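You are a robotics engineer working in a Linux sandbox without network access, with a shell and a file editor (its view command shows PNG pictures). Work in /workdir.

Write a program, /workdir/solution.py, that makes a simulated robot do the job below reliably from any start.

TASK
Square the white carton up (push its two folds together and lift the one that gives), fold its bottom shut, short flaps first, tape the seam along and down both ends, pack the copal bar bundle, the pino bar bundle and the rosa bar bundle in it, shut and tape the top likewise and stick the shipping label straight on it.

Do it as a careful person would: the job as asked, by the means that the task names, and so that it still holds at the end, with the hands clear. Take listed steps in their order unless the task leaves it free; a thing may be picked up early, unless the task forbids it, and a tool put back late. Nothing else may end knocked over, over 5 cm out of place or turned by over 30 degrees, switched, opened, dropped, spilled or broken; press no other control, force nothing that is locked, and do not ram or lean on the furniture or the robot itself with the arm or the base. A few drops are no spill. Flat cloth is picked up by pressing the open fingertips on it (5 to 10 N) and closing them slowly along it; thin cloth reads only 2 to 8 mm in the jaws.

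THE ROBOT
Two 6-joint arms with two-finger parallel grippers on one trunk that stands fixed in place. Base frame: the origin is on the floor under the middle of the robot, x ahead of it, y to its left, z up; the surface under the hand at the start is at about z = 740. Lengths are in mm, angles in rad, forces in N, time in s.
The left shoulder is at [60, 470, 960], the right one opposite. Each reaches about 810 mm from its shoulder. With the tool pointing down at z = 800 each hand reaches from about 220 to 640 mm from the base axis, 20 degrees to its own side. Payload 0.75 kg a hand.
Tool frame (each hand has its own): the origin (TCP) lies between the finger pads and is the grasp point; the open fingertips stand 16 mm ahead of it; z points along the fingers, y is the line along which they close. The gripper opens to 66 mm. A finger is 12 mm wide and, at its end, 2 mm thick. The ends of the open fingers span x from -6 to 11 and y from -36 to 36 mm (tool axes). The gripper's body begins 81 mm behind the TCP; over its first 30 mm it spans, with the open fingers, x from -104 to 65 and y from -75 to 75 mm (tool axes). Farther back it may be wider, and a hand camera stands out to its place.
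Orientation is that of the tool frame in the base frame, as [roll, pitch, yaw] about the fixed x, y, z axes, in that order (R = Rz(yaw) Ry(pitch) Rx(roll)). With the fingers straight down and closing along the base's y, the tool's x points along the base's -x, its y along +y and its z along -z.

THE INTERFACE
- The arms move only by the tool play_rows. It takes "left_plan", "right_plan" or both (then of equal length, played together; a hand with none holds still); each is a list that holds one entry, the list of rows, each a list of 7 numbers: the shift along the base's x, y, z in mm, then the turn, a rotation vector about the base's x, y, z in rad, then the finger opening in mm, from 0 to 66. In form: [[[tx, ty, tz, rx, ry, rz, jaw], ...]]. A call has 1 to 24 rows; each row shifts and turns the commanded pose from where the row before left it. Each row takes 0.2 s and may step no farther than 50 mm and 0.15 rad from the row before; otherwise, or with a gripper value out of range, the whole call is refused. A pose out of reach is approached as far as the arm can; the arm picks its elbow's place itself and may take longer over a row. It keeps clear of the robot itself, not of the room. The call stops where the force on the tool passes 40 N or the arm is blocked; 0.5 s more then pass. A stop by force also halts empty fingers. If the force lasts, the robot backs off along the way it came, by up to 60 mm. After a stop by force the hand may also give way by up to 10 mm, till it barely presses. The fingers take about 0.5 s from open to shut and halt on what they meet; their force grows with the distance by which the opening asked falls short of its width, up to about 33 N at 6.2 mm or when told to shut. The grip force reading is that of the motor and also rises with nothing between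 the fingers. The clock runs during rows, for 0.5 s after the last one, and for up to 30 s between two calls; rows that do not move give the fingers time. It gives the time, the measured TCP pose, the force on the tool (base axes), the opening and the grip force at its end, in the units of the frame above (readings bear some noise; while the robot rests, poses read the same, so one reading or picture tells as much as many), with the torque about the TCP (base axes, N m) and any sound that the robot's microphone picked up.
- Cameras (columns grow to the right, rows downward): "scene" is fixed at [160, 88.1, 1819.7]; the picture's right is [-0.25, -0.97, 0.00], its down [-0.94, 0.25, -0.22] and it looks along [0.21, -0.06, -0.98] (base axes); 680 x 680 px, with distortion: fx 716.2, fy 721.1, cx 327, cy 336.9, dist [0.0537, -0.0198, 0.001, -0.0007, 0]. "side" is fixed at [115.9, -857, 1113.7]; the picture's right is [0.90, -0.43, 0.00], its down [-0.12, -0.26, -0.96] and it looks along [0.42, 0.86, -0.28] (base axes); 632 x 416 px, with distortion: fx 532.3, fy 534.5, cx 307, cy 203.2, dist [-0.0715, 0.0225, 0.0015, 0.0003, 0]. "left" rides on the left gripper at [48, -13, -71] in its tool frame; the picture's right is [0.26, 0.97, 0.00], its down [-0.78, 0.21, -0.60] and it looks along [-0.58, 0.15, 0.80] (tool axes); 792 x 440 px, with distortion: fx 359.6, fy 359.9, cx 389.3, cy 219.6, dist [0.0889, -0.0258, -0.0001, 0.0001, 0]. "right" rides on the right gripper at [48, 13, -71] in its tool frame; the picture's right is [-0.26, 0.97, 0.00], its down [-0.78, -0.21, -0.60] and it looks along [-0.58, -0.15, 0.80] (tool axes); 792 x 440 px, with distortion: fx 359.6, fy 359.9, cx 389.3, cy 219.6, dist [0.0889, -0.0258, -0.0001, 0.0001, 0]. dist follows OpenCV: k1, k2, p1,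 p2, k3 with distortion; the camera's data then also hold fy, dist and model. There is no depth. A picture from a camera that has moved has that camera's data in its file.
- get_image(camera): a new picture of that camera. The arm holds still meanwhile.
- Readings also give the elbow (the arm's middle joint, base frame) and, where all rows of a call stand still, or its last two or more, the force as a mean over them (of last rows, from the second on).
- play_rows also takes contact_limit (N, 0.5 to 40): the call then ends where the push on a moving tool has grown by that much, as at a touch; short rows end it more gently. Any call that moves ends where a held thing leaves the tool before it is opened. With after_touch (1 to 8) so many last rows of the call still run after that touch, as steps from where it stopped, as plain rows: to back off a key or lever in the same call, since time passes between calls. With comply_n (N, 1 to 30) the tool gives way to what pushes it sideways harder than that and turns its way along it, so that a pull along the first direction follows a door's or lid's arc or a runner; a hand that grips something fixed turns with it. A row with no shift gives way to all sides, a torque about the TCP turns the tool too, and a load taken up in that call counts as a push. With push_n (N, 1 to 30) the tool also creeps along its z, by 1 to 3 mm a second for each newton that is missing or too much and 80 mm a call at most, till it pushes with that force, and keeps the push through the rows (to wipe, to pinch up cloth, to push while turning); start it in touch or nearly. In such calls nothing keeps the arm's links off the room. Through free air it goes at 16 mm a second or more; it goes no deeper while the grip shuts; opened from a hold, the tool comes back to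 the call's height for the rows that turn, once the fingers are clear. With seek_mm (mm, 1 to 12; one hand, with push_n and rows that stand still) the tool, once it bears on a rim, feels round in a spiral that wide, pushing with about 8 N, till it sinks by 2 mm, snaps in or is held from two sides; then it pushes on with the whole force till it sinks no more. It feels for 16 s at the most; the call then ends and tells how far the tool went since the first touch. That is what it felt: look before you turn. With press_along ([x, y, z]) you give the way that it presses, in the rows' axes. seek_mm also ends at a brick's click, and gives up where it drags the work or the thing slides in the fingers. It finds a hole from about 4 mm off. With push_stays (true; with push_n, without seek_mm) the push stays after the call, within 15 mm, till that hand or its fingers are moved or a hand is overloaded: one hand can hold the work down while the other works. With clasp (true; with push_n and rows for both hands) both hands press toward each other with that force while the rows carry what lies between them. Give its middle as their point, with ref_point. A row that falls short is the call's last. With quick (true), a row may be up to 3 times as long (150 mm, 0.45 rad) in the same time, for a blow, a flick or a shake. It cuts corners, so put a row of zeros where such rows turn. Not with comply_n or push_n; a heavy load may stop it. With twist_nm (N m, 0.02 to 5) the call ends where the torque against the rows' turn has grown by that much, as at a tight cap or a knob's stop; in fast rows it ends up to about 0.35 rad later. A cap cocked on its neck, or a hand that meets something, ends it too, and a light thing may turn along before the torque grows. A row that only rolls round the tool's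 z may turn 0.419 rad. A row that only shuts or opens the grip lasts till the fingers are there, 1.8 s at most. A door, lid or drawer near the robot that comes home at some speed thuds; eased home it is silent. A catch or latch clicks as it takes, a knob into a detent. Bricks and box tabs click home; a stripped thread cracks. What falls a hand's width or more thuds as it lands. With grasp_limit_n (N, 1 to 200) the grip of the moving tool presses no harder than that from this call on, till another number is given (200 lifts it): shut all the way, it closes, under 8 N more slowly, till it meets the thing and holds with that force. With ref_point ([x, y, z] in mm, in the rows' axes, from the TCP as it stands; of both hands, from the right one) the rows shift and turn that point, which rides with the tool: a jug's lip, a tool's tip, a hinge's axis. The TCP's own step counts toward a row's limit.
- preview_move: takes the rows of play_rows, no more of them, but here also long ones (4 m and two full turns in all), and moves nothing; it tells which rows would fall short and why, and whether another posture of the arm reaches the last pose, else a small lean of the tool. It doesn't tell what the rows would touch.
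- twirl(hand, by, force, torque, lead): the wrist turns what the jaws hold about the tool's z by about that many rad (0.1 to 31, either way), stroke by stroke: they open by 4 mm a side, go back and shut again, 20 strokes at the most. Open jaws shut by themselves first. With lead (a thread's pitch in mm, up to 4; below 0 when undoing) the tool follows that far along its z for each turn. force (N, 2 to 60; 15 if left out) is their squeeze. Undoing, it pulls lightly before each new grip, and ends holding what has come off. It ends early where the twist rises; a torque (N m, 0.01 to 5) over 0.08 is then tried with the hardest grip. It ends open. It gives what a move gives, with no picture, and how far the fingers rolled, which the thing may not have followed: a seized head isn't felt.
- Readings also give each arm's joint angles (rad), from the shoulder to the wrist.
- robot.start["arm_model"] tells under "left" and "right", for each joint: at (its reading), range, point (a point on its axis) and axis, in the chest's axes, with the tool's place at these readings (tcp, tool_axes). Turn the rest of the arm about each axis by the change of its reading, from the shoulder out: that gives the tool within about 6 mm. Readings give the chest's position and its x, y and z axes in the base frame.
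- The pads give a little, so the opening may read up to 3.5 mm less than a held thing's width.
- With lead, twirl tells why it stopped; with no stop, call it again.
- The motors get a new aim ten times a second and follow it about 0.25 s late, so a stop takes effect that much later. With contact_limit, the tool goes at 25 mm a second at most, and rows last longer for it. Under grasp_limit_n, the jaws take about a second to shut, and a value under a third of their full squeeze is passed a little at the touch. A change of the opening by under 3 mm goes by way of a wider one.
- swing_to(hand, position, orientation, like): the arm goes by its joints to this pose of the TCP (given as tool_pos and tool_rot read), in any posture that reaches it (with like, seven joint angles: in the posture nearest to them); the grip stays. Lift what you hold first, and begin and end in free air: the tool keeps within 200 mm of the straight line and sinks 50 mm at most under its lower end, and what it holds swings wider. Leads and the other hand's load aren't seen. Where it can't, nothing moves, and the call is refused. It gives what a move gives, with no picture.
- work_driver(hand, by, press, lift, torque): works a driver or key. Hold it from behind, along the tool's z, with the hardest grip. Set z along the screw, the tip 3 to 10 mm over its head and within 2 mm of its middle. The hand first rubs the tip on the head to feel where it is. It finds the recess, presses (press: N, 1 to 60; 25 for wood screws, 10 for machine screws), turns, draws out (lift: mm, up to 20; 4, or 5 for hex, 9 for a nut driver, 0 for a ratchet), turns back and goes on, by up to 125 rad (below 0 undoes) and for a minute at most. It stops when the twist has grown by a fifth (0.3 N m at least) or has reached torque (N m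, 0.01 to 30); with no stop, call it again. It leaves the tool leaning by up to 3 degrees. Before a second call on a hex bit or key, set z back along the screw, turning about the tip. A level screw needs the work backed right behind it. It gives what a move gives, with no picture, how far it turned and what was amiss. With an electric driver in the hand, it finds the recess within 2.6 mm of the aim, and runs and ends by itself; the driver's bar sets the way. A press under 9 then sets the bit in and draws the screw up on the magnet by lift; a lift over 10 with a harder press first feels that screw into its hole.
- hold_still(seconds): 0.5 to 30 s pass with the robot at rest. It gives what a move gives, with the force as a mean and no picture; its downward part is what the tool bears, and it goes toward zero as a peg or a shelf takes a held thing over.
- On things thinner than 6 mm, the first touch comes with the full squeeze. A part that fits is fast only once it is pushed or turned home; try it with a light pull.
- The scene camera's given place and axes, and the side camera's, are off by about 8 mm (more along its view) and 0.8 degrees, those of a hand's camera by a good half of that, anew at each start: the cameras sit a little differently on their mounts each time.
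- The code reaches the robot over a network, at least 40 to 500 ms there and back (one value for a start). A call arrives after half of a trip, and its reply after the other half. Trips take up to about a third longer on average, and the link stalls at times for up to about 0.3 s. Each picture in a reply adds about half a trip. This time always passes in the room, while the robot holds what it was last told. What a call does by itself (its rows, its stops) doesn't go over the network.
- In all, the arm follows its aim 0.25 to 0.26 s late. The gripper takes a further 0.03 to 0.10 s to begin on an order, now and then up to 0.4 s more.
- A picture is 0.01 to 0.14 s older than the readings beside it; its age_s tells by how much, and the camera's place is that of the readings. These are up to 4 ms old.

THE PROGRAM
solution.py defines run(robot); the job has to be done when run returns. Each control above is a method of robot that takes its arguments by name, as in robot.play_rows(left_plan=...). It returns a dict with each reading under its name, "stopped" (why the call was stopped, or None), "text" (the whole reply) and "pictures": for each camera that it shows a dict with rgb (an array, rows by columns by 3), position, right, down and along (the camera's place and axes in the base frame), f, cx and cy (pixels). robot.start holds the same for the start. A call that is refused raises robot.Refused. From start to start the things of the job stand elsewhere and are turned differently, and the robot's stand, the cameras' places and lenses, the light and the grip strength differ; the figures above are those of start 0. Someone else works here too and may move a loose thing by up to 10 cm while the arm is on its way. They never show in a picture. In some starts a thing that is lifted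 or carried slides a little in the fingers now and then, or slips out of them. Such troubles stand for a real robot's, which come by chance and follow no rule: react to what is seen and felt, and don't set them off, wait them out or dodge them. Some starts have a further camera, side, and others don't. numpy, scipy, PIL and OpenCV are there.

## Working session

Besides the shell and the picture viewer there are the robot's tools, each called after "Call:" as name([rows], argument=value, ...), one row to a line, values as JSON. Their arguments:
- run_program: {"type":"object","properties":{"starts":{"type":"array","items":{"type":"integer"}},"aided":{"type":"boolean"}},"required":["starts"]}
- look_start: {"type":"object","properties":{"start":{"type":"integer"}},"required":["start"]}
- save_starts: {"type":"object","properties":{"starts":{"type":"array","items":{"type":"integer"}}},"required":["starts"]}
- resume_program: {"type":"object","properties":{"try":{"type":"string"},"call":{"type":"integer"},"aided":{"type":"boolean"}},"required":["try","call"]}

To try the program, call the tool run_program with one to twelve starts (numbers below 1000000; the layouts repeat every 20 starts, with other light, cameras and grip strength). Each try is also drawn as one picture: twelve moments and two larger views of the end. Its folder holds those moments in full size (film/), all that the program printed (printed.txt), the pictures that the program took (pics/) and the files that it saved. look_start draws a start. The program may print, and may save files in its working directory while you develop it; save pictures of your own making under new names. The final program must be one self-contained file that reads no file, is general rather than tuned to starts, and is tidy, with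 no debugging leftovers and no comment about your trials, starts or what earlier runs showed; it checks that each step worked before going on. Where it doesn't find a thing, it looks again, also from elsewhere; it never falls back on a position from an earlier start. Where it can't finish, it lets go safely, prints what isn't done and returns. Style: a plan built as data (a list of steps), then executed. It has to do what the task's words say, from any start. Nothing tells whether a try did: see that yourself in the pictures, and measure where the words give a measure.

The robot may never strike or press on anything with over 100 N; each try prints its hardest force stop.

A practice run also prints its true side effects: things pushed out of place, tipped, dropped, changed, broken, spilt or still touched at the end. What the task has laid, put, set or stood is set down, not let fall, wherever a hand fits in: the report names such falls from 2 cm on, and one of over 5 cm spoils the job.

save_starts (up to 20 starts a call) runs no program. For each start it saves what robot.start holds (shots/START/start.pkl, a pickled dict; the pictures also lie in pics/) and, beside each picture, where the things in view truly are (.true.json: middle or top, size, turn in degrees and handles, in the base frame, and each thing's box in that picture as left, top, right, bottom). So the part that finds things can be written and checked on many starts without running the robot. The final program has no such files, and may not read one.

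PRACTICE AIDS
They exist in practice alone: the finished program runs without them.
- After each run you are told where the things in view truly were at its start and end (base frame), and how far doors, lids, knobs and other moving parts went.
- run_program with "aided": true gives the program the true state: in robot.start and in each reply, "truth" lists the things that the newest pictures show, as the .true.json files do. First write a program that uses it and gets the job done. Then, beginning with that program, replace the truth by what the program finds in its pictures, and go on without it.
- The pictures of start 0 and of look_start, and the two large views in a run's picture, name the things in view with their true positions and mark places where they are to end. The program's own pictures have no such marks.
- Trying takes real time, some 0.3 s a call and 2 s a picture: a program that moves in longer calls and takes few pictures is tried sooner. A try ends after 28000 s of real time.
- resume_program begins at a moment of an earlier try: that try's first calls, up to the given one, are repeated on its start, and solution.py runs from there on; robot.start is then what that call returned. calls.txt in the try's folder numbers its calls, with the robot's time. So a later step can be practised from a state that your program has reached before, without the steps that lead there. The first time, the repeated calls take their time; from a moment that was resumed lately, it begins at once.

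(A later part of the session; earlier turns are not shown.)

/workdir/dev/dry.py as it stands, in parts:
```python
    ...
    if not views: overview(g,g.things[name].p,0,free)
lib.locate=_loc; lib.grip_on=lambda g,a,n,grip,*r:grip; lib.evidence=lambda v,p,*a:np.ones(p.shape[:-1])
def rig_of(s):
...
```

```bash
cd /workdir/dev && cat src/65_flaps.py src/70_plan.py; cat harness.py
```

```text
# ---------------------------------------------------------------- steps: the flaps

@Motion("spread a long flap", (30, 40, 48), (0, 25, -25, 50, 75), (0, 90, -90))
def spreading(rig, arm, tilt, swivel, roll):
    carton = rig.carton
    outward = carton.axes[2] * arm.side
    R = leaning(level(swivel) @ -outward, tilt, -Z * arm.side) @ level(roll)

    def at(angle, force=0, gap=6, up=0, **way):
        point, normal = carton.on_flap(outward, -angle, 48)
        return Way(tip=point - gap * normal + Z * up, R=R, jaw=0, push=normal * force, speed=80, **way)

    yield {arm: [at(0, 0, 28, 70, hop=True), at(0, 0, 28), at(0, 0, 14), at(20, 4, 9),
                 *(at(angle, 7) for angle in (40, 55, 70, 85, 98)), stay(8, leaves=carton.folded(LONG, -85)),
                 at(80, 3), at(60, 0, 15), at(60, 0, 15, 90, leaves=carton.folded(LONG, -49))]}


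def spread_long_flaps(rig):
    """Bend the long flaps outward, so that the hand fits between them."""
    if rig.carton.folds[LONG].max() > -35:
        rig.go({arm: spreading.plan(rig, arm)[0][arm] for arm in rig.arms})
        locate(rig, "carton")
    check(rig.carton.folds[LONG].max() < -35, "the long flaps do not stay apart")


@Motion("fold the short flaps", (25, 30), (5, 10, 0))
def short_folding(rig, left_tilt, right_tilt):
    def route(arm, R):
        outward = -u * arm.side

        def at(angle, radius, force=0, up=0, **way):
            point, normal = carton.on_flap(outward, angle, radius)
            if arm is rig.left:
                point += outward * 0.4 * up - 2 * normal + R[:, 0] * 6 * np.clip((angle - 60) / 20, -1, 1)
            return Way(tip=point + 4 * normal + Z * up, R=R, jaw=0, push=-normal * force, **way)

        begin = min(carton.fold(outward), 0) - 18
        return [at(begin, 50, up=70, hop=True), at(begin, 50),
                *(at(angle, 48, min(4, angle / 10), speed=70) for angle in (0, 20, 40, 60, 75, 90)),
                *(at(angle, 42, 5, speed=70) for angle in (105, 120, 138)), at(155, 42, 5, speed=40), stay(52),
                at(115, 45, 2), at(90, 45), at(90, 45, up=110, leaves=carton.folded(SHORT, 88))]

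    carton, (_, u, n) = rig.carton, rig.carton.axes
    yield {rig.left: route(rig.left, leaning(u, left_tilt, Z)),
           rig.right: route(rig.right, leaning(-u, right_tilt, -n))}


def fold_short_flaps(rig):
    """Fold both short flaps far into the carton, so that they spring back to level."""
    if rig.carton.folds[LONG].max() < 25:
        rig.go(*short_folding.plan(rig))
        locate(rig, "carton")
        check(rig.carton.folds[SHORT].min() > 76, "the short flaps do not stay down")


@Motion("fold the long flaps", (-35, -25, -45), (30, 45, 15), (35, 42))
def long_folding(rig, left_swivel, right_swivel, tilt):
    carton, (_, u, n) = rig.carton, rig.carton.axes
    lean = level(left_swivel) @ u

    def at(arm, angle, force=0, up=0, out=0, roll=22, speed=60, **way):
        outward = n * arm.side
        point, normal = carton.on_flap(outward, angle, 44)
        tip = point - 20 * u + 6 * normal + Z * up + outward * out
        if arm is rig.left:   # one finger folds; in the end the other holds the near flap too
            R = turn(lean, -roll) @ leaning(lean, tilt, -Z)
            return Way(tip=tip - 28 * R[:, 1], R=R, jaw=54, push=-normal * force, speed=speed, **way)
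        return Way(tip=tip, R=leaning(level(right_swivel) @ n, 35, Z), jaw=0, push=-normal * force, speed=speed, **way)

    def route(arm):
        begin = min(carton.fold(n * arm.side), 0) - 17
        out = 30 * (begin < -35)
        return [at(arm, begin, 0, 85, out, hop=True), at(arm, begin, 0, 0, out, speed=150),
                at(arm, begin, speed=150), at(arm, begin / 2, speed=150),
                *(at(arm, angle, min(7, angle / 6)) for angle in (0, 20, 40, 60, 75, 90, 90))]

    yield {arm: route(arm) for arm in rig.arms}
    yield {rig.left: [at(rig.left, 90, 7, roll=5, speed=80), at(rig.left, 90, 16, roll=0, speed=80),
                      stay(leaves=carton.folded(slice(4), 90))]}
    yield {rig.right: [Way(by=20 * Z - 20 * n), Way(by=70 * Z - 70 * n)]}


def fold_long_flaps(rig):
    """Fold both long flaps shut; the left hand goes on holding them."""
    rig.go(*long_folding.plan(rig))
    check(rig.left.tip[2] < TABLE + rig.carton.rim + 16, "the long flaps do not shut")
    locate(rig, "carton", free=[rig.right])


# ---------------------------------------------------------------- steps: tape and label

SWIVELS = 0, -3, 3, -6, 6, -9, 9, -12, 12


def on_handle(gun, swivel):
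    """Where the TCP and the tool are when they take the lying gun, and the direction to its head."""
    ahead = heading(gun.yaw + swivel)
    return gun.p + gun.R @ (40, 0, -4), frame(-Z, ahead), ahead


@Motion("take the tape gun", SWIVELS, (0.7, 0.4), touches=("gun",))
def gun_taking(rig, swivel, reach):
    p, R, ahead = on_handle(rig.things["gun"], swivel)
    yield {rig.right: [Way(p + 110 * Z, R, 50, hop=True)]}
    yield {rig.right: [Way(p + 15 * Z), Way(p, rows=3), stay()]}
    yield {rig.right: [stay(6, jaw=0)]}
    yield {rig.right: [*(Way(p + 200 * (Z * sin(a) + ahead * reach * (1 - cos(a))), speed=100)
                         for a in (15, 30, 45, 60)), Way(by=30 * Z, speed=100), stay(2)]}
    yield {rig.right: [stay(3), Way(p + 270 * Z)]}


def take_gun(rig):
    """Lift the gun in a light grip, so that it swings head down till its handle meets the hand."""
    arm, gun = rig.right, rig.things["gun"]
    down, shut, lift, tighten = approach(rig, "gun", gun_taking, free=[arm])
    rig.go(down)
    rig.go(shut, grasp_limit_n=13)
    check(17 < arm.width < 26, "the gun is not in the hand")
    arm.carried = 3.5, (vec(105, 15, 0) - gun.hold[0]) @ gun.hold[1] + TIP * Z
    rig.go(lift)
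    rig.go(tighten, grasp_limit_n=200)
    check(17 < arm.width < 26, "the gun is not in the hand")


@Motion("lay the tape gun back", SWIVELS, (1, 0.6))
def gun_laying(rig, swivel, reach):
    gun = rig.things["gun"]
    p, R, ahead = on_handle(gun, swivel)
    p = p - 8 * ahead
    yield {rig.right: [gun.held(p + 244 * Z + 80 * reach * ahead, R, gun.hold).brought(gun.hold, hop=True),
                       *(Way(p + 205 * (Z * sin(a) + ahead * reach * (1 - cos(a))) + Z * a / 2, speed=80)
                         for a in (55, 45, 35, 25, 15, 7, 0)), stay()]}
    yield {rig.right: [stay(4, jaw=50, leaves=gun), Way(by=120 * Z)]}


def return_gun(rig):
    arm, gun = rig.right, rig.things["gun"]
    if arm.carried[0]:
        lower, leave = gun_laying.plan(rig.supposing(gun.placed(*gun.home)))
        rig.go(lower)
        arm.carried = 0.0, Z
        rig.go(leave)
        locate(rig, "gun", rig.glance(arm), [arm])


# The roller's place along the seam and over the lid, the gun's lean, its push along and up, and the speed.
STROKE_START = -150, 30, 5, 0, 0, 100
STROKE = (((-136, -32, -52, 0, 0, 100), (-116, -32, -52, 6, 0, 30), (-116, 6, -52, 6, 2, 25),
           (-111, 16, -42, 5, 2, 30), (-104, 17, -32, 4, 1, 30), (-98, 15, -24, 3, 0, 30),
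           (-95, 11, -20, 2, -6, 30), (-50, 11, -12, 3, -6, 40)),
          ((20, 11, -12, 2, -6, 50), (90, 11, 25, 2, -6, 50), (110, 11, 35, 2, -5, 25), (128, 8, 55, 0, 0, 30),
           (131, -11, 68, 0, 0, 30), (117, -11, 68, -6, 0, 25), (117, -35, 68, -6, -2, 25)),
          ((115, -42, 40, -5, 0, 40), (116, -42, 24, -4, 0, 40)),
          ((160, -30, 10, 0, 0, 80), (180, 55, 5, 0, 0, 100)))


@Motion("tape the seam", (0, 4, -4, 8, -8), (-60, -45), (48, 40))
def taping(rig, cant, swivel, tilt):
    carton, gun, (foot, u, n) = rig.carton, rig.things["gun"], rig.carton.axes
    lid = foot + Z * (carton.rim + 2)

    def at(along, up, lean, push, lift, _):
        R = turn(u, cant) @ frame(-n, u * sin(lean) - Z * cos(lean))
        there = changed(gun, p=lid - u * along + Z * up - R @ gun.roller, R=R)
        return there.brought(gun.hold, push=Z * lift - u * push, speed=240)

    def stretch(*stages):
        route = []
        for a, b in zip(stages, stages[1:]):
            d = vec(b) - a
            count = int(max(norm(d[:2]) / (0.2 * b[5]), abs(d[2]) / 5, norm(d[3:5]) / 2)) + 1
            route += [at(*(a + t * d)) for t in fractions(count)]
        return {rig.right: route + [stay()]}

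    beside = lid + 54 * n - 20 * u + 5 * Z
    yield {rig.right: [changed(at(*STROKE_START), hop=True)]}
    yield stretch(STROKE_START, STROKE_START, *STROKE[0])
    yield {rig.left: [Way(tip=beside + 25 * Z, R=leaning(level(swivel) @ u, tilt, -Z), jaw=0, speed=90),
                      Way(tip=beside + 2 * Z, speed=90), Way(tip=beside, push=-20 * Z, rows=2, leaves=carton)]}
    for before, stages in zip(STROKE, STROKE[1:]):
        yield stretch(before[-1], *stages)


def tape_seam(rig):
    """Roll the tape up the right end, along the seam and down the left end, and cut it there."""
    left, right = rig.arms
    rig.go(taping.plan(rig)[0], {left: [Way(push=-22 * Z)]})
    gun = rig.things["gun"]
    hold = grip_on(rig, right, "gun", gun.hold, (8, 3, 8, 0, 5, 1), rig.arms)
    check(hold, "the gun does not hang as it should")
    rig.note(changed(gun, hold=hold))
    _, begin, *rest = taping.plan(rig)
    rig.go(begin, {left: [Way(by=25 * Z, speed=90)]}, *rest, {left: [Way(by=30 * Z), Way(by=60 * Z + 100 * Y)]})


def shows_tape(views, carton, point, normal):
    """Whether the carton's face is much less blue at a point than to its sides, in most views of it."""
    points, votes = point + np.outer((0, 42, -42), carton.axes[2]), 0
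    for view in views:
        if view.shows(points).all() and unit(view.p - point) @ normal > 0.25:
            red, _, blue = view.colours(points).T
            blueness = blue / red
            votes += np.sign(0.75 * blueness[1:].max() - blueness[0]) * (unit(view.p - point) @ normal) ** 2
    return votes > 0


def check_tape(rig):
    foot, u, _ = rig.carton.axes
    rig.go({arm: viewing.plan(rig, arm, foot + Z * rig.carton.rim - u * arm.side * 70, swivel)[0][arm]
            for arm, swivel in zip(rig.arms, (15, -60))})
    views = locate(rig, "carton", rig.glance(*rig.arms))
    carton, (foot, u, _) = rig.carton, rig.carton.axes
    lid = foot + Z * (carton.rim + 2)
    spots = [(lid + u * along, Z) for along in range(-100, 101, 20)]
    spots += [(lid + out * (END + 2) - Z * down, out) for out in (u, -u) for down in (20, 38)]
    check(all(shows_tape(views, carton, *spot) for spot in spots), "the tape has gaps")


def label_laying(rig, grip):
    """Phases that lay the label on the front top flap, far edge first, and press it on."""
    carton, (left, right), (foot, u, n) = rig.carton, rig.arms, rig.carton.axes
    middle = foot - carton.R[:, 2] * 30 + Z * (carton.rim + 2)
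    flat = Label("label", middle, frame(Z, u)).gripped(grip)
    span = 45 - grip[0][0]

    def arc(angle, up=0, **way):
        return Way(tip=flat.tip + span * (u * (1 - cos(angle)) + Z * sin(angle)) + Z * up, R=flat.R, **way)

    def over(along, up, force=0, **way):
        return Way(tip=middle + u * along + Z * up, R=leaning(-u, 12, -Z), jaw=30, push=-Z * force, speed=80, **way)

    yield {left: [arc(36, 55, hop=True), arc(36, 8), stay(2), *(arc(angle, speed=30) for angle in (34, 25, 15, 5))],
           right: [over(110, 70, hop=True)]}
    yield {right: [over(25, 25), over(25, 2), over(25, -1, 10), stay(2, leaves=carton)]}
    yield {left: [Way(by=4 * Z, jaw=8), stay(2), Way(by=4 * Z - 30 * u, speed=30), Way(by=30 * Z - 30 * u, speed=60),
                  Way(by=80 * Z + 100 * Y)]}
    yield {right: [way for along in (0, -20, -38, 38) for way in
                   (Way(by=12 * Z, speed=80), over(along, 10), over(along, -1, 10), stay(2))] + [Way(by=100 * Z)]}


@Motion("stick the label on", (0, -15, 15, -30, -45), (65, 58), (1, -1), touches=("feeder", "carton"))
def labelling(rig, swivel, tilt, sense):
    label = rig.things["feeder"].label
    toward = heading(swivel)
    grip, back = (vec(-31, 0, 0), leaning(toward, tilt, np.cross(Z, toward) * sense)), -label.R @ toward
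    yield {rig.left: [label.gripped(grip, 35 * back + 80 * Z, jaw=26, hop=True)]}
    yield {rig.left: [label.gripped(grip, 32 * back), label.gripped(grip, rows=4), stay(), stay(4, jaw=0),
                      Way(by=15 * Z + 5 * back, speed=30), Way(by=40 * Z + 30 * back, speed=40), Way(by=70 * Z)]}
    yield from label_laying(rig, grip)


def stick_label(rig):
    rig.park(rig.right)
    rig.go(*approach(rig, "feeder", labelling))
    locate(rig, "carton")


# ---------------------------------------------------------------- where the carton is worked on

class Station:
    """A kind of work on the carton: about where the arms do it best, and the motions that it takes."""

    offsets = vec(mixes((0, 18, -18, 36, -36, 55), (0, -18, 18, -36, 36, -60, -90), (0, -6, 6, -12, 12)))

    def __init__(self, usual, motions):
        self.usual, self.motions = vec(usual), motions

    def margin(self, rig, place, enough):
        def rooms():
            yield there.carton.foot[0] - rig.bench_front - 40
            yield clearance(there.carton, rig.blocks("carton") + [STAND]) - 5
            for motion, *arguments in self.motions(there):
                yield motion.room(there, *arguments, enough=enough)

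        there = rig.supposing(rig.carton.placed(*place))
        return least(rooms(), enough)

    def best_place(self, rig):
        return choose("work on the carton", functools.partial(self.margin, rig), self.usual + self.offsets)


SQUARING = Station((387, -100, -88), lambda rig: [(squaring,), (upending, TAPING.usual)])
TAPING = Station((368, -150, -42), lambda rig: [(short_folding,), (long_folding,), (taping,)])
TURNING = Station((350, -110, -62), lambda rig: [(turning,)])
PACKING = Station((347, -100, -62), lambda rig: [(parting,), *((spreading, arm) for arm in rig.arms),
                                                 *((fetching, name, slot(rig, name))
                                                   for name in BUNDLES if name in rig.things)])
LABELLING = Station((368, -135, -55), lambda rig: [(labelling,)])


def bring(rig, station):
    """Move the carton, unless it is square and there is room for the work where it is."""
    for attempt in range(3):
        carton = rig.carton
        room = station.margin(rig, carton.place, -4)
        square = not carton.stands or abs(carton.opened - 90) < (4, 5, 7)[attempt]
        if square and room > (4, 1, -3)[attempt]:
            return
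        place = station.best_place(rig)
        if square and room > -3 and station.margin(rig, place, -4) < room + 3:
            return
        check(attempt < 2, "the carton does not stay where it is put")
        if carton.opened < 12:
            arms = rig.arms if dragging.room(rig, place, rig.arms) > 0 else [rig.right]
            rig.go(*approach(rig, "carton", dragging, place, arms))
        elif not carton.stands:
            return
        elif np.abs(carton.folds[SHORT]).max() < 35:
            rig.go(*approach(rig, "carton", carrying, place))
        else:
            rig.go(*clasping.plan(rig, place))
        locate(rig, "carton")


# ---------------------------------------------------------------- the plan

class Step:
    """What is to be done, how, and how many steps before it are to be done again if it fails."""

    def __init__(self, title, action, *arguments, back=0):
        self.title, self.action, self.arguments, self.back = title, action, arguments, back


def shutting(end):
    return [Step(f"place the carton to shut its {end}", bring, TAPING),
            Step(f"fold the short {end} flaps", fold_short_flaps, back=1),
            Step(f"fold the long {end} flaps", fold_long_flaps, back=2),
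            Step(f"take the tape gun for the {end}", take_gun, back=1),
            Step(f"tape the {end}", tape_seam, back=4),
            Step(f"lay the tape gun back after the {end}", return_gun),
            Step(f"check the tape on the {end}", check_tape, back=6)]


PLAN = [Step("calibrate the arms and cameras", calibrate),
        Step("find the things", survey, back=1),
        *(Step(f"lay the {name} bundle aside", make_room, name) for name in BUNDLES[::-1]),
        Step("place the flat carton", bring, SQUARING),
        Step("square the carton", square_up, back=1),
        Step("stand the carton bottom up", stand_up),
        *shutting("bottom"),
        Step("place the carton to turn it over", bring, TURNING),
        Step("turn the carton over", turn_over),
        Step("place the carton to pack it", bring, PACKING),
        Step("spread the long top flaps", spread_long_flaps, back=1),
        Step("pack the copal bundle", pack, "copal"),
        Step("pack the pino bundle", pack, "pino"),
        Step("part the packed bundles", part_bundles),
        Step("pack the rosa bundle", pack, "rosa"),
        *shutting("top"),
        Step("place the carton to label it", bring, LABELLING),
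        Step("stick the label on", stick_label)]
TRIES = 3


def let_go(rig):
    """Lay down what the hands hold, and take them clear."""
    for arm in rig.arms:
        if arm.width < 10:
            arm.carried = 0.0, Z
        rig.go({arm: [Way(jaw=None if arm.carried[0] else min(arm.width + 10, 66), rows=3),
                      Way(*within_reach(arm, arm.goal[0] + 30 * Z - 30 * arm.goal[1][:, 2], arm.goal[1]), speed=60)]},
               grasp_limit_n=200)
    return_gun(rig)
    rig.park(*rig.arms)


def attempt(rig, title, action, *arguments):
    try:
        action(rig, *arguments)
    except Trouble as trouble:
        print(f"Could not {title}: {trouble}.")
        return False
    return True


def recover(rig):
    any(attempt(rig, "take the hands clear", let_go) for _ in range(TRIES))
    if rig.bare is not None:
        attempt(rig, "find the carton again", locate, "carton")


def execute(rig, index=0):
    failures = collections.Counter()
    while index < len(PLAN):
        step = PLAN[index]
        if attempt(rig, step.title, step.action, *step.arguments):
            index += 1
            continue
        recover(rig)
        failures[step] += 1
        if failures[step] == TRIES:
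            print("Not done: " + "; ".join(step.title for step in PLAN[index:]) + ".")
            return
        index -= step.back
    if attempt(rig, "take the hands clear", let_go):
        print("The carton is packed, taped and labelled.")


def run(robot):
    execute(Rig(robot))


# ================================================================ DEV HARNESS
import os, pickle, time, builtins, glob, traceback, io
np.set_printoptions(suppress=True,precision=1,linewidth=220)
T0=time.time(); REAL=os.getcwd().startswith('/workdir/runs'); cv2.setNumThreads(1)
def log(*a):
    s=' '.join(' '.join(map(str,a)).split()).replace('[ ','[').replace(', ',',')
    if REAL:
        with open('out.txt','a') as f: builtins.print(s,file=f)
    else: builtins.print(s,flush=True)
print=lambda *a:log('!!',*a)
I=lambda v:np.round(v).astype(int)
class Pk(pickle.Pickler):
    def persistent_id(s,o):
        if isinstance(o,type) and o.__module__==Rig.__module__ and globals().get(o.__name__) is o: return o.__name__
class Un(pickle.Unpickler):
    def persistent_load(s,k): return globals()[k]
def dump(o,f,mode='ab'):
    if REAL or mode=='wb':
        with open(f,mode) as f: Pk(f).dump(o)
def loads(f):
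    out=[]
    with open(f,'rb') as f:
        while True:
            try: out.append(Un(f).load())
            except (EOFError,pickle.UnpicklingError): return out
View.__getstate__=lambda s:{k:v for k,v in vars(s).items() if k not in('rgb','image','paints','arm_depth')}
class Spy:
    def __init__(s,robot): s.r=robot; s.start=robot.start; s.Refused=robot.Refused; s.n=0; s.pics=0; s.truth={}; s.time=0; s.note(s.start)
    def note(s,r):
        s.time=r.get('time',s.time)
        for t in r.get('truth',[]): s.truth[t['name'].replace('white carton ','')]=dict(t,n=s.n)
    def __getattr__(s,k):
        def f(**a):
            r=getattr(s.r,k)(**a); s.n+=1; s.note(r); s.reply=r; return r
        return f
NAMES=dict(gun='red tape gun',feeder='label feeder',leaflet='leaflet',label='shipping label',**{n:n+' bar bundle' for n in BUNDLES})
def true_carton(T,fresh=0):
    n=max(t['n'] for k,t in T.items() if 'wall' in k or 'flap' in k); F={k:t for k,t in T.items() if t['n']>=n-fresh}; c=Carton('carton')
    c.opened=max((T[k] for k in('left wall','right wall') if k in T),key=lambda t:t['n'])['now']
    c.flaps=vec([[T.get(f'{s} {e} flap',{}).get('now',0) for s in('front','right','back','left')] for e in('bottom','top')])
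    names=['white carton','right wall','back wall','left wall']+[f'{s} {e} flap' for e in('bottom','top') for s in('front','right','back','left')]
    m,p=map(vec,zip(*[(b.p,F[k]['centre']) for k,b in zip(names,c.parts) if k in F])); c.R=Rotation.align_vectors(p-p.mean(0),m-m.mean(0))[0].as_matrix(); c.p=p.mean(0)-c.R@m.mean(0); return c
def true_thing(T,name,shift=None):
    if 'white carton' not in T: return None
    if name=='carton': th=true_carton(T)
    else:
        t=T.get(NAMES[name])
        if not t: return None
        th=dict(gun=Gun,feeder=Feeder,leaflet=Leaflet,label=Label).get(name,Bundle)(name)
        th=th.placed(*(t['handles'][0] if name=='gun' else t['centre'])[:2],t['yaw']+90*(name!='gun')); th.tilt=t['tilt']
        if name in BUNDLES or name=='label': th.p[2]=t['centre'][2]-12.5*(name!='label')
    if shift: th=changed(th,p=shift[1]@th.p+shift[0],R=shift[1]@th.R)
    return th
def cstr(c): return f"{I(c.place)} k{np.degrees(np.arcsin(np.clip(c.R[2,1],-1,1))):.0f} z{c.p[2]-740:.0f} o{c.opened:.0f} f{I(c.folds)}" if c.opened>8 else str(I(c.place))
def error_of(a,t):
    e=np.r_[(a.foot-t.foot)[:2],a.p[2]-t.p[2],wrap(a.yaw-t.yaw,180)]
    return np.r_[e,a.opened-t.opened,a.folds-t.folds] if a.name=='carton' and t.opened>8 else e
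def gun_truth(g):
    t=g.robot.truth.get('red tape gun')
    if not t or not g.shift: return
    R=g.right; Q=R.pose[1]; h,c=[(g.shift[1]@vec(x)+g.shift[0]-R.tip)@Q for x in(t['handles'][0],t['centre'])]
    d=c-h; G=leaning(X,np.degrees(np.arctan2(d[2],d[0])),Z); G=level(9.63-yaw_of(G@d))@G; return vec(94.3,16,2)-G@c,G
gstr=lambda h:f'{I(h[0])}/{np.degrees(np.arcsin(h[1][0,2])):.1f}/{np.degrees(np.arcsin(h[1][0,1])):.1f}' if h else '-'
class DevRig(Rig):
    shift=None
    def __getstate__(s): return {k:v for k,v in vars(s).items() if k not in('robot','album')}
    def true(s,name): return true_thing(s.robot.truth,name,s.shift)
    def call(s,control,**a):
        n=s.robot.n
        try: Rig.call(s,control,**a)
        finally:
            if s.robot.n>n and REAL:
                r=s.robot.reply; h=str(r.get('heard') or '')
                if h: log('  heard',f'#{s.robot.n}',{k:h.count(k) for k in('rip','snap','thud','click','crack') if k in h} or h)
                if r['stopped']: s.say(control)
                dump(dict(n=s.robot.n,time=r['time'],control=control,args=a,truth=s.robot.truth,arms=s.arms,heard=h,text=r['text'] if r['stopped'] else '',torque=[r[x.name+'_ft_torque'] for x in s.arms]),'log.pkl')
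    def look(s,c):
        v=Rig.look(s,c); v.n=s.robot.n; dump(dict(view=v,truth=s.robot.truth,things=s.things,shift=s.shift),'views.pkl'); return v
    def feel_down(s):
        h=Rig.feel_down(s)
        if REAL: log('  floors',{a.name[0]:round(float(v),1) for a,v in h.items()})
        return h
    def say(s,tag,*x):
        log(f"#{s.robot.n} {tag}",*[f"| {a.name[0]} {I(a.tip)} F{I(a.force)} w{a.width:.0f}" for a in s.arms],*x)
_locate,_grip_on,_attempt,_choose,_support=locate,grip_on,attempt,choose,support; SUP=[]
def support(*a,**k):
    r=_support(*a,**k); SUP.append(int(10*r)); return r
def locate(g,name,views=None,free=None):
    old=g.things[name]; SUP.clear()
    try: out=_locate(g,name,views,free)
    except Trouble:
        t=g.true(name); log(f'  LOST {name} #{g.robot.n}',SUP[:12],t and (cstr(t) if name=='carton' else (I(t.p),round(t.yaw),t.tilt)))
        if not(HELP and t): raise
        g.note(changed(old,**vars(t))); return g.glance(*g.arms)
    a,t=g.things[name],g.true(name); s=f'  see {name} #{g.robot.n} {cstr(a) if name=="carton" else I(a.place)} s{SUP[:5]} moved{I(error_of(a,old)[[0,1,3]])}'
    if t:
        e=error_of(a,t); bad=np.abs(e[:4]).max()>6 or np.abs(e).max()>9; s+=f' err{I(e)}'+' BAD'*int(bad)
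        if bad and HELP: g.note(changed(a,**vars(t)))
    log(s); return out
def grip_on(g,arm,name,grip,*a):
    SUP.clear(); r=_grip_on(g,arm,name,grip,*a); t=None
    if name=='gun': t=gun_truth(g)
    elif g.true(name): t=changed(g.things[name].held(arm.tip,arm.pose[1],grip),p=g.true(name).p).grip(arm.tip,arm.pose[1])
    s=f'  grip {name} #{g.robot.n} meant{gstr(grip)} seen{gstr(r)} true{gstr(t)} s{SUP} w{arm.width}'
    if name=='gun' and t:
        e=(Gun.roller-r[0])@r[1]@t[1].T-(Gun.roller-t[0]) if r else vec(99); s+=f' roller err{I(e)}'
        if HELP and norm(e)>8: r=t; s+=' BAD'
    log(s); return r
def why(f):
    global margins
    W=[]; old=margins
    def spy(ways,blocks=(),touched=(),cargo=None):
        names=[a.name[0]+k for a in ways for k in('.reach','.jump')]+[f'{a.name[0]}.{k}' for a in ways for k in['bench','stand']+[f'b{I(b.p)}' for b in blocks]+[f't{I(b.p)}' for b in touched]]+['arms']
        for k,m in zip(names,old(ways,blocks,touched,cargo)):
            i=np.unravel_index(m.argmin(),m.shape); x=''
            if 'reach' in k:
                a=[a for a in ways if a.name[0]==k[0]][0]; p,R,_=poses(a,ways[a],999); q=a.ik(p[i[0]],R[i[0]])-a.offsets; j=np.minimum(q-JOINT_MIN,JOINT_MAX-q); x=f'q{j.argmin()+1}={q[j.argmin()]:.1f}' if abs(300*j.min()-m.min())<.01 else ''
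            W.append((m.min(),f'{k}{[int(j) for j in i]}{x}')); yield m
    margins=spy
    try: m=f()
    finally: margins=old
    return f'm{m:.0f} '+(min(W)[1] if min(W)[0]<=m else 'thing')*int(m<10)
def variant(s,rig,*a):
    o,m=best(s.margin(rig,*a),s.options)
    if m<TALK: log('  plan',s.purpose,o,why(lambda:least(s.rooms(rig,*a,*o),-np.inf)))
    if m<-3 and REAL: raise Trouble('there is no room to '+s.purpose)
    return o
Motion.variant=variant; TALK=4; SPLIT={}
def choose(what,margin,options):
    t=time.time(); o,m=best(margin,options)
    if what=='move the hands':
        if m<TALK: log('  travel',[getattr(x,'name',x) for x in o],why(lambda:margin(o,0)),[f.name for f in traceback.extract_stack()[-5:-3]])
    else: log('  choose',what.split()[0],o if o is None else I(o),f'm{m:.0f} {time.time()-t:.0f}s')
    if m<-3 and REAL or o is None: raise Trouble('there is no room to '+what)
    return o
def attempt(g,title,action,*args):
    i=next((i for i,s in enumerate(PLAN) if s.title==title),None); sp=g.robot
    if i is not None and REAL:
        dump(dict(i=i,n=sp.n,time=sp.time,truth=sp.truth,rig=g),'marks.pkl'); t=g.true('carton')
        log(f'={i} {action.__name__} #{sp.n} {sp.time:.0f}s',cstr(t) if t and cstr(t)!=getattr(g,'said','') else ''); g.said=t and cstr(t)
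    global CALL_ROWS; CALL_ROWS=SPLIT.get(i,24)
    ok=_attempt(g,title,action,*args)
    if action is survey and ok and g.true('carton'):
        a,b=map(vec,zip(*[(t.foot,g.true(k).foot) for k,t in g.things.items() if g.true(k) and norm(t.foot-g.true(k).foot)<25])); A,B=a-a.mean(0),b-b.mean(0)
        R=about_z(np.cross(B,A)[:,2].sum()/(B*B).sum()); g.shift=a.mean(0)-R@b.mean(0),R
        log('  survey',f'z{g.origin[2]:.1f} front {g.bench_front}',*[f'{k}{I(e)}' for k,t in g.things.items() if g.true(k) and np.abs(e:=error_of(t,g.true(k))).max()>2.5],'' if 'leaflet' in g.things else 'NO LEAFLET')
    return ok
def report(g):
    c=g.true('carton')
    if c:
        o,u,n=c.axes; log('END',cstr(c),'low',I(c.flaps[1-c.upper]),*[f'{k}{I((t.p-o)@frame(Z,u))}/{wrap(t.yaw-c.yaw,180):.0f}/{t.tilt}' for k in(*BUNDLES,'label') if (t:=g.true(k))])
    log(f'END #{g.robot.n} {g.robot.time:.0f}s real {time.time()-T0:.0f} cpu {time.process_time():.0f}')
def run(robot):
    sp=Spy(robot); g=DevRig(sp); i=0
    if sp.time>2:
        ms=[m for r,n in RESUME for m in loads(f'/workdir/runs/{r}/marks.pkl') if m['n']==n]
        m=min(ms,key=lambda m:sum(norm(a.read-b.read) for a,b in zip(m['rig'].arms,g.arms))+abs(m['time']-sp.time)/100)
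        g=m['rig']; g.robot=sp; sp.n=m['n']; sp.truth=m['truth'] if sp.truth else {}; i=m['i']
    try: execute(g,i)
    except Exception as e: log('EXC',repr(e),[f'{f.name}:{f.line[:70]}' for f in traceback.extract_tb(e.__traceback__)[-4:]])
    report(g)
```

```bash
cd /workdir/dev && export OMP_NUM_THREADS=1 && sed -i 's/^lib.locate=_loc;/lib.shows_tape=lambda *a:True; lib.locate=_loc;/' dry.py && ./mk.py && time python3 dry.py 2>&1 | cut -c1-700
```

```text
23 03:41
*20 sim692 cpu6 4:lay [480 245 0] m10 0s | 5:work [369 -100 -88] m10 1s | 7:work [368 -150 -42] m16 0s | 8:work [368 -150 -42] m16 0s | 15:work [350 -110 -68] m11 0s | 16:work [347 -82 -68] m9 1s | 23:work [368 -150 -42] m16 0s
*21 sim627 cpu10 4:lay [480 260 25] m16 0s | 7:work [350 -150 -42] m16 1s | 8:work [350 -150 -42] m16 1s | 15:work [350 -110 -62] m11 0s | 16:work [347 -82 -68] m9 1s | 23:work [368 -168 -48] m12 1s
*23 sim721 cpu10 3:lay [500 275 0] m14 0s | 4:lay [480 350 0] m14 0s | 5:work [387 -136 -88] m11 1s | 7:work [368 -150 -42] m12 0s | 8:work [368 -150 -42] m12 0s | 15:work [350 -110 -62] m11 0s | 16:work [365 -82 -62] m9 1s | 23:work [350 -150 -48] m14 4s
*24 sim647 cpu8 3:lay [400 260 25] m11 0s | 4:lay [300 365 25] m14 0s | 7:work [368 -150 -42] m10 0s | 8:work [368 -150 -42] m10 0s | 15:work [350 -110 -62] m11 0s | 16:work [365 -82 -62] m9 1s | 23:work [368 -168 -48] m10 1s
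*22 sim658 cpu29 4:lay [300 335 0] m6 22s | 5:work [387 -160 -88] m10 2s | 7:work [368 -150 -42] m16 0s | 8:work [368 -150 -42] m16 0s | 15:work [350 -110 -62] m11 0s | 16:work [347 -82 -68] m9 1s | 23:work [368 -150 -48] m19 0s
*25 sim712 cpu10 3:lay [600 170 25] m19 0s | 4:lay [400 275 0] m12 0s | 5:work [387 -100 -88] m17 0s | 7:work [368 -150 -42] m16 0s | 8:work [368 -150 -42] m16 0s | 15:work [350 -110 -62] m11 0s | 16:work [347 -82 -62] m6 6s | 23:work [368 -150 -42] m16 0s
*26 sim687 cpu7 4:lay [300 305 0] m20 0s | 5:work [387 -100 -94] m10 0s | 7:work [368 -150 -42] m16 0s | 8:work [368 -150 -42] m16 0s | 15:work [350 -74 -62] m11 1s | 16:work [347 -82 -68] m9 1s | 23:work [368 -150 -48] m11 0s
*27 sim708 cpu7 3:lay [340 275 0] m15 0s | 4:lay [540 230 0] m11 0s | 7:work [368 -150 -42] m16 0s | 8:work [368 -150 -42] m16 0s | 15:work [350 -110 -62] m11 0s | 16:work [347 -82 -68] m9 1s | 23:work [368 -132 -48] m10 2s
*28 sim703 cpu5 3:lay [500 185 25] m13 0s | 4:lay [300 215 -90] m12 0s | 5:work [387 -100 -88] m17 0s | 7:work [368 -150 -42] m16 0s | 8:work [368 -150 -42] m16 0s | 15:work [350 -110 -62] m11 0s | 16:work [365 -82 -62] m9 1s | 23:work [368 -150 -42] m16 0s
*29 sim712 cpu6 3:lay [420 215 -25] m15 0s | 4:lay [620 155 0] m17 0s | 5:work [387 -100 -82] m13 1s | 7:work [368 -150 -42] m16 0s | 8:work [368 -150 -42] m16 0s | 15:work [350 -110 -62] m11 0s | 16:work [365 -64 -50] m9 2s | 23:work [368 -150 -48] m18 0s
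*31 sim721 cpu7 2:lay [340 215 25] m11 0s | 3:lay [320 275 25] m11 0s | 5:work [351 -100 -88] m10 1s | 5:plan drag the flat carton (25,10,-45,190) m2 thing | 7:work [368 -150 -42] m16 0s | 8:work [368 -150 -42] m16 0s | 15:work [350 -110 -62] m11 0s | 16:work [365 -82 -62] m9 1s | 23:work [368 -150 -42] m16 0s
*30 sim461 cpu25 4:lay [320 365 0] m22 0s | 5:work [387 -100 -88] m12 0s | 7:work [350 -150 -48] m11 4s | 8:work [350 -150 -48] m11 4s | 16:work [365 -64 -56] m9 2s | 23:work [350 -186 -54] m11 13s | 23:plan carry the carton by its short flaps (45,0,1,-1) m-10 l.reach[13] | 23 TROUBLE the left hand cannot reach there
*32 sim759 cpu15 2:lay [380 200 -25] m42 0s | 3:lay [580 140 0] m12 0s | 4:lay [440 245 -25] m13 0s | 5:work [351 -136 -82] m12 8s | 5:plan drag the flat carton (25,10,0,190) m4 thing | 7:work [368 -150 -42] m16 0s | 8:work [368 -150 -42] m16 0s | 15:work [350 -110 -62] m11 0s | 16:work [365 -64 -50] m9 2s | 23:work [368 -150 -42] m16 0s | 30:work [368 -195 -55] m12 1s | 30:plan slide the carton (33,43) m-5 l.stand[1,18]
*33 sim722 cpu9 3:lay [520 170 0] m13 0s | 4:lay [280 215 -90] m14 0s | 5:work [351 -118 -82] m17 4s | 5:plan drag the flat carton (25,10,-85,190) m2 l.stand[7,7] | 7:work [368 -150 -42] m16 0s | 8:work [368 -150 -42] m16 0s | 15:work [350 -110 -62] m11 0s | 16:work [365 -82 -62] m9 1s | 23:work [368 -150 -42] m16 0s
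*34 sim733 cpu7 2:lay [440 200 -50] m21 0s | 3:lay [300 200 -50] m17 0s | 4:lay [500 230 -50] m13 0s | 5:work [369 -100 -88] m11 1s | 7:work [368 -150 -42] m16 0s | 8:work [368 -150 -42] m16 0s | 15:work [350 -110 -62] m11 0s | 16:work [365 -82 -62] m9 2s | 23:work [368 -150 -48] m16 0s
*35 sim731 cpu5 3:lay [460 245 -90] m11 0s | 4:lay [320 350 25] m15 0s | 5:work [387 -100 -88] m16 0s | 7:work [368 -150 -42] m16 0s | 8:work [368 -150 -42] m16 0s | 15:work [350 -110 -62] m11 0s | 16:work [365 -82 -62] m9 1s | 23:work [368 -150 -42] m16 0s
*37 sim631 cpu7 4:lay [580 350 0] m11 0s | 7:work [368 -150 -42] m16 0s | 8:work [368 -150 -42] m16 0s | 15:work [350 -110 -62] m11 0s | 16:work [347 -82 -62] m9 4s | 23:work [368 -150 -42] m16 0s
*38 sim717 cpu6 3:lay [500 290 25] m11 0s | 4:lay [340 380 0] m8 0s | 5:work [387 -100 -88] m17 0s | 7:work [368 -150 -42] m16 0s | 8:work [368 -150 -42] m16 0s | 15:work [350 -110 -62] m11 0s | 16:work [347 -82 -68] m9 1s | 23:work [368 -150 -48] m10 0s
*36 sim720 cpu20 2:lay [360 215 0] m20 0s | 3:lay [360 290 0] m23 0s | 4:lay [580 200 0] m12 0s | 7:work [368 -150 -42] m16 0s | 8:work [368 -150 -42] m16 0s | 15:work [350 -110 -62] m11 0s | 16:work [329 -82 -68] m4 8s | 17:work [329 -82 -68] m4 8s | 19:plan move a bundle (10,-20,0,10) m4 l.t[289 17 864][9,18] | 23:work [368 -150 -48] m11 0s
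*39 sim509 cpu13 3:lay [420 215 -90] m12 0s | 4:lay [300 365 0] m11 0s | 5:work [387 -136 -88] m12 1s | 7:work [350 -150 -42] m16 2s | 8:work [350 -150 -42] m16 2s | 15:work [350 -110 -62] m11 0s | 16:work [365 -82 -62] m9 1s | 23:work [368 -168 -54] m11 4s | 23:plan carry the carton by its short flaps (45,0,1,-1) m-7 l.reach[13] | 23 TROUBLE the left hand cannot reach there
02:50 WHOLE PROGRAM written in dev/src (50_start,55_bundles,60_carton,65_flaps,70_plan). mk.py [final|dev] [help] [tries=N] [stop=I] [RUN_start:step]; sv.py -> surveys/NN.pkl; dry.py [layouts] kinematic dry run (export OMP_NUM_THREADS=1).
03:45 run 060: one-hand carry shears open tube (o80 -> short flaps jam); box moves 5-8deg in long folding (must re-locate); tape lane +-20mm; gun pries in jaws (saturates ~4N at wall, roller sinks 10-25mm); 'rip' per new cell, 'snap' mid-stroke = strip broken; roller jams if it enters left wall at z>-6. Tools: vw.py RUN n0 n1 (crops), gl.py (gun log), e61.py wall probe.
real	1m52.252s
user	3m32.027s
sys	0m0.192s
```

```bash
cd /workdir/dev && ./mk.py help tries=2 && cat o && ls /workdir/runs | tail -20 && df -h /workdir | tail -1 && free -g
```

```text
23 03:43
#!/bin/bash
date +%H:%M; for f in /workdir/runs/$1*/out.txt; do echo "--- $(basename $(dirname $f))"; sed 's/  */ /g; s/\[ /[/g; s/None/-/g; s/, /,/g; s/play_ //' $f | cut -c1-${2:-220}; done
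059_start31
059_start32
059_start33
059_start34
059_start35
059_start36
059_start37
059_start38
059_start39
060_start40
060_start41
060_start42
060_start43
060_start44
060_start45
060_start46
060_start47
061_start46
062_start46
063_start46
/dev/vda        252G  3.1G   79G   4% /
               total        used        free      shared  buff/cache   available
Mem:               3           0           3           0           0           3
Swap:              0           0           0
```

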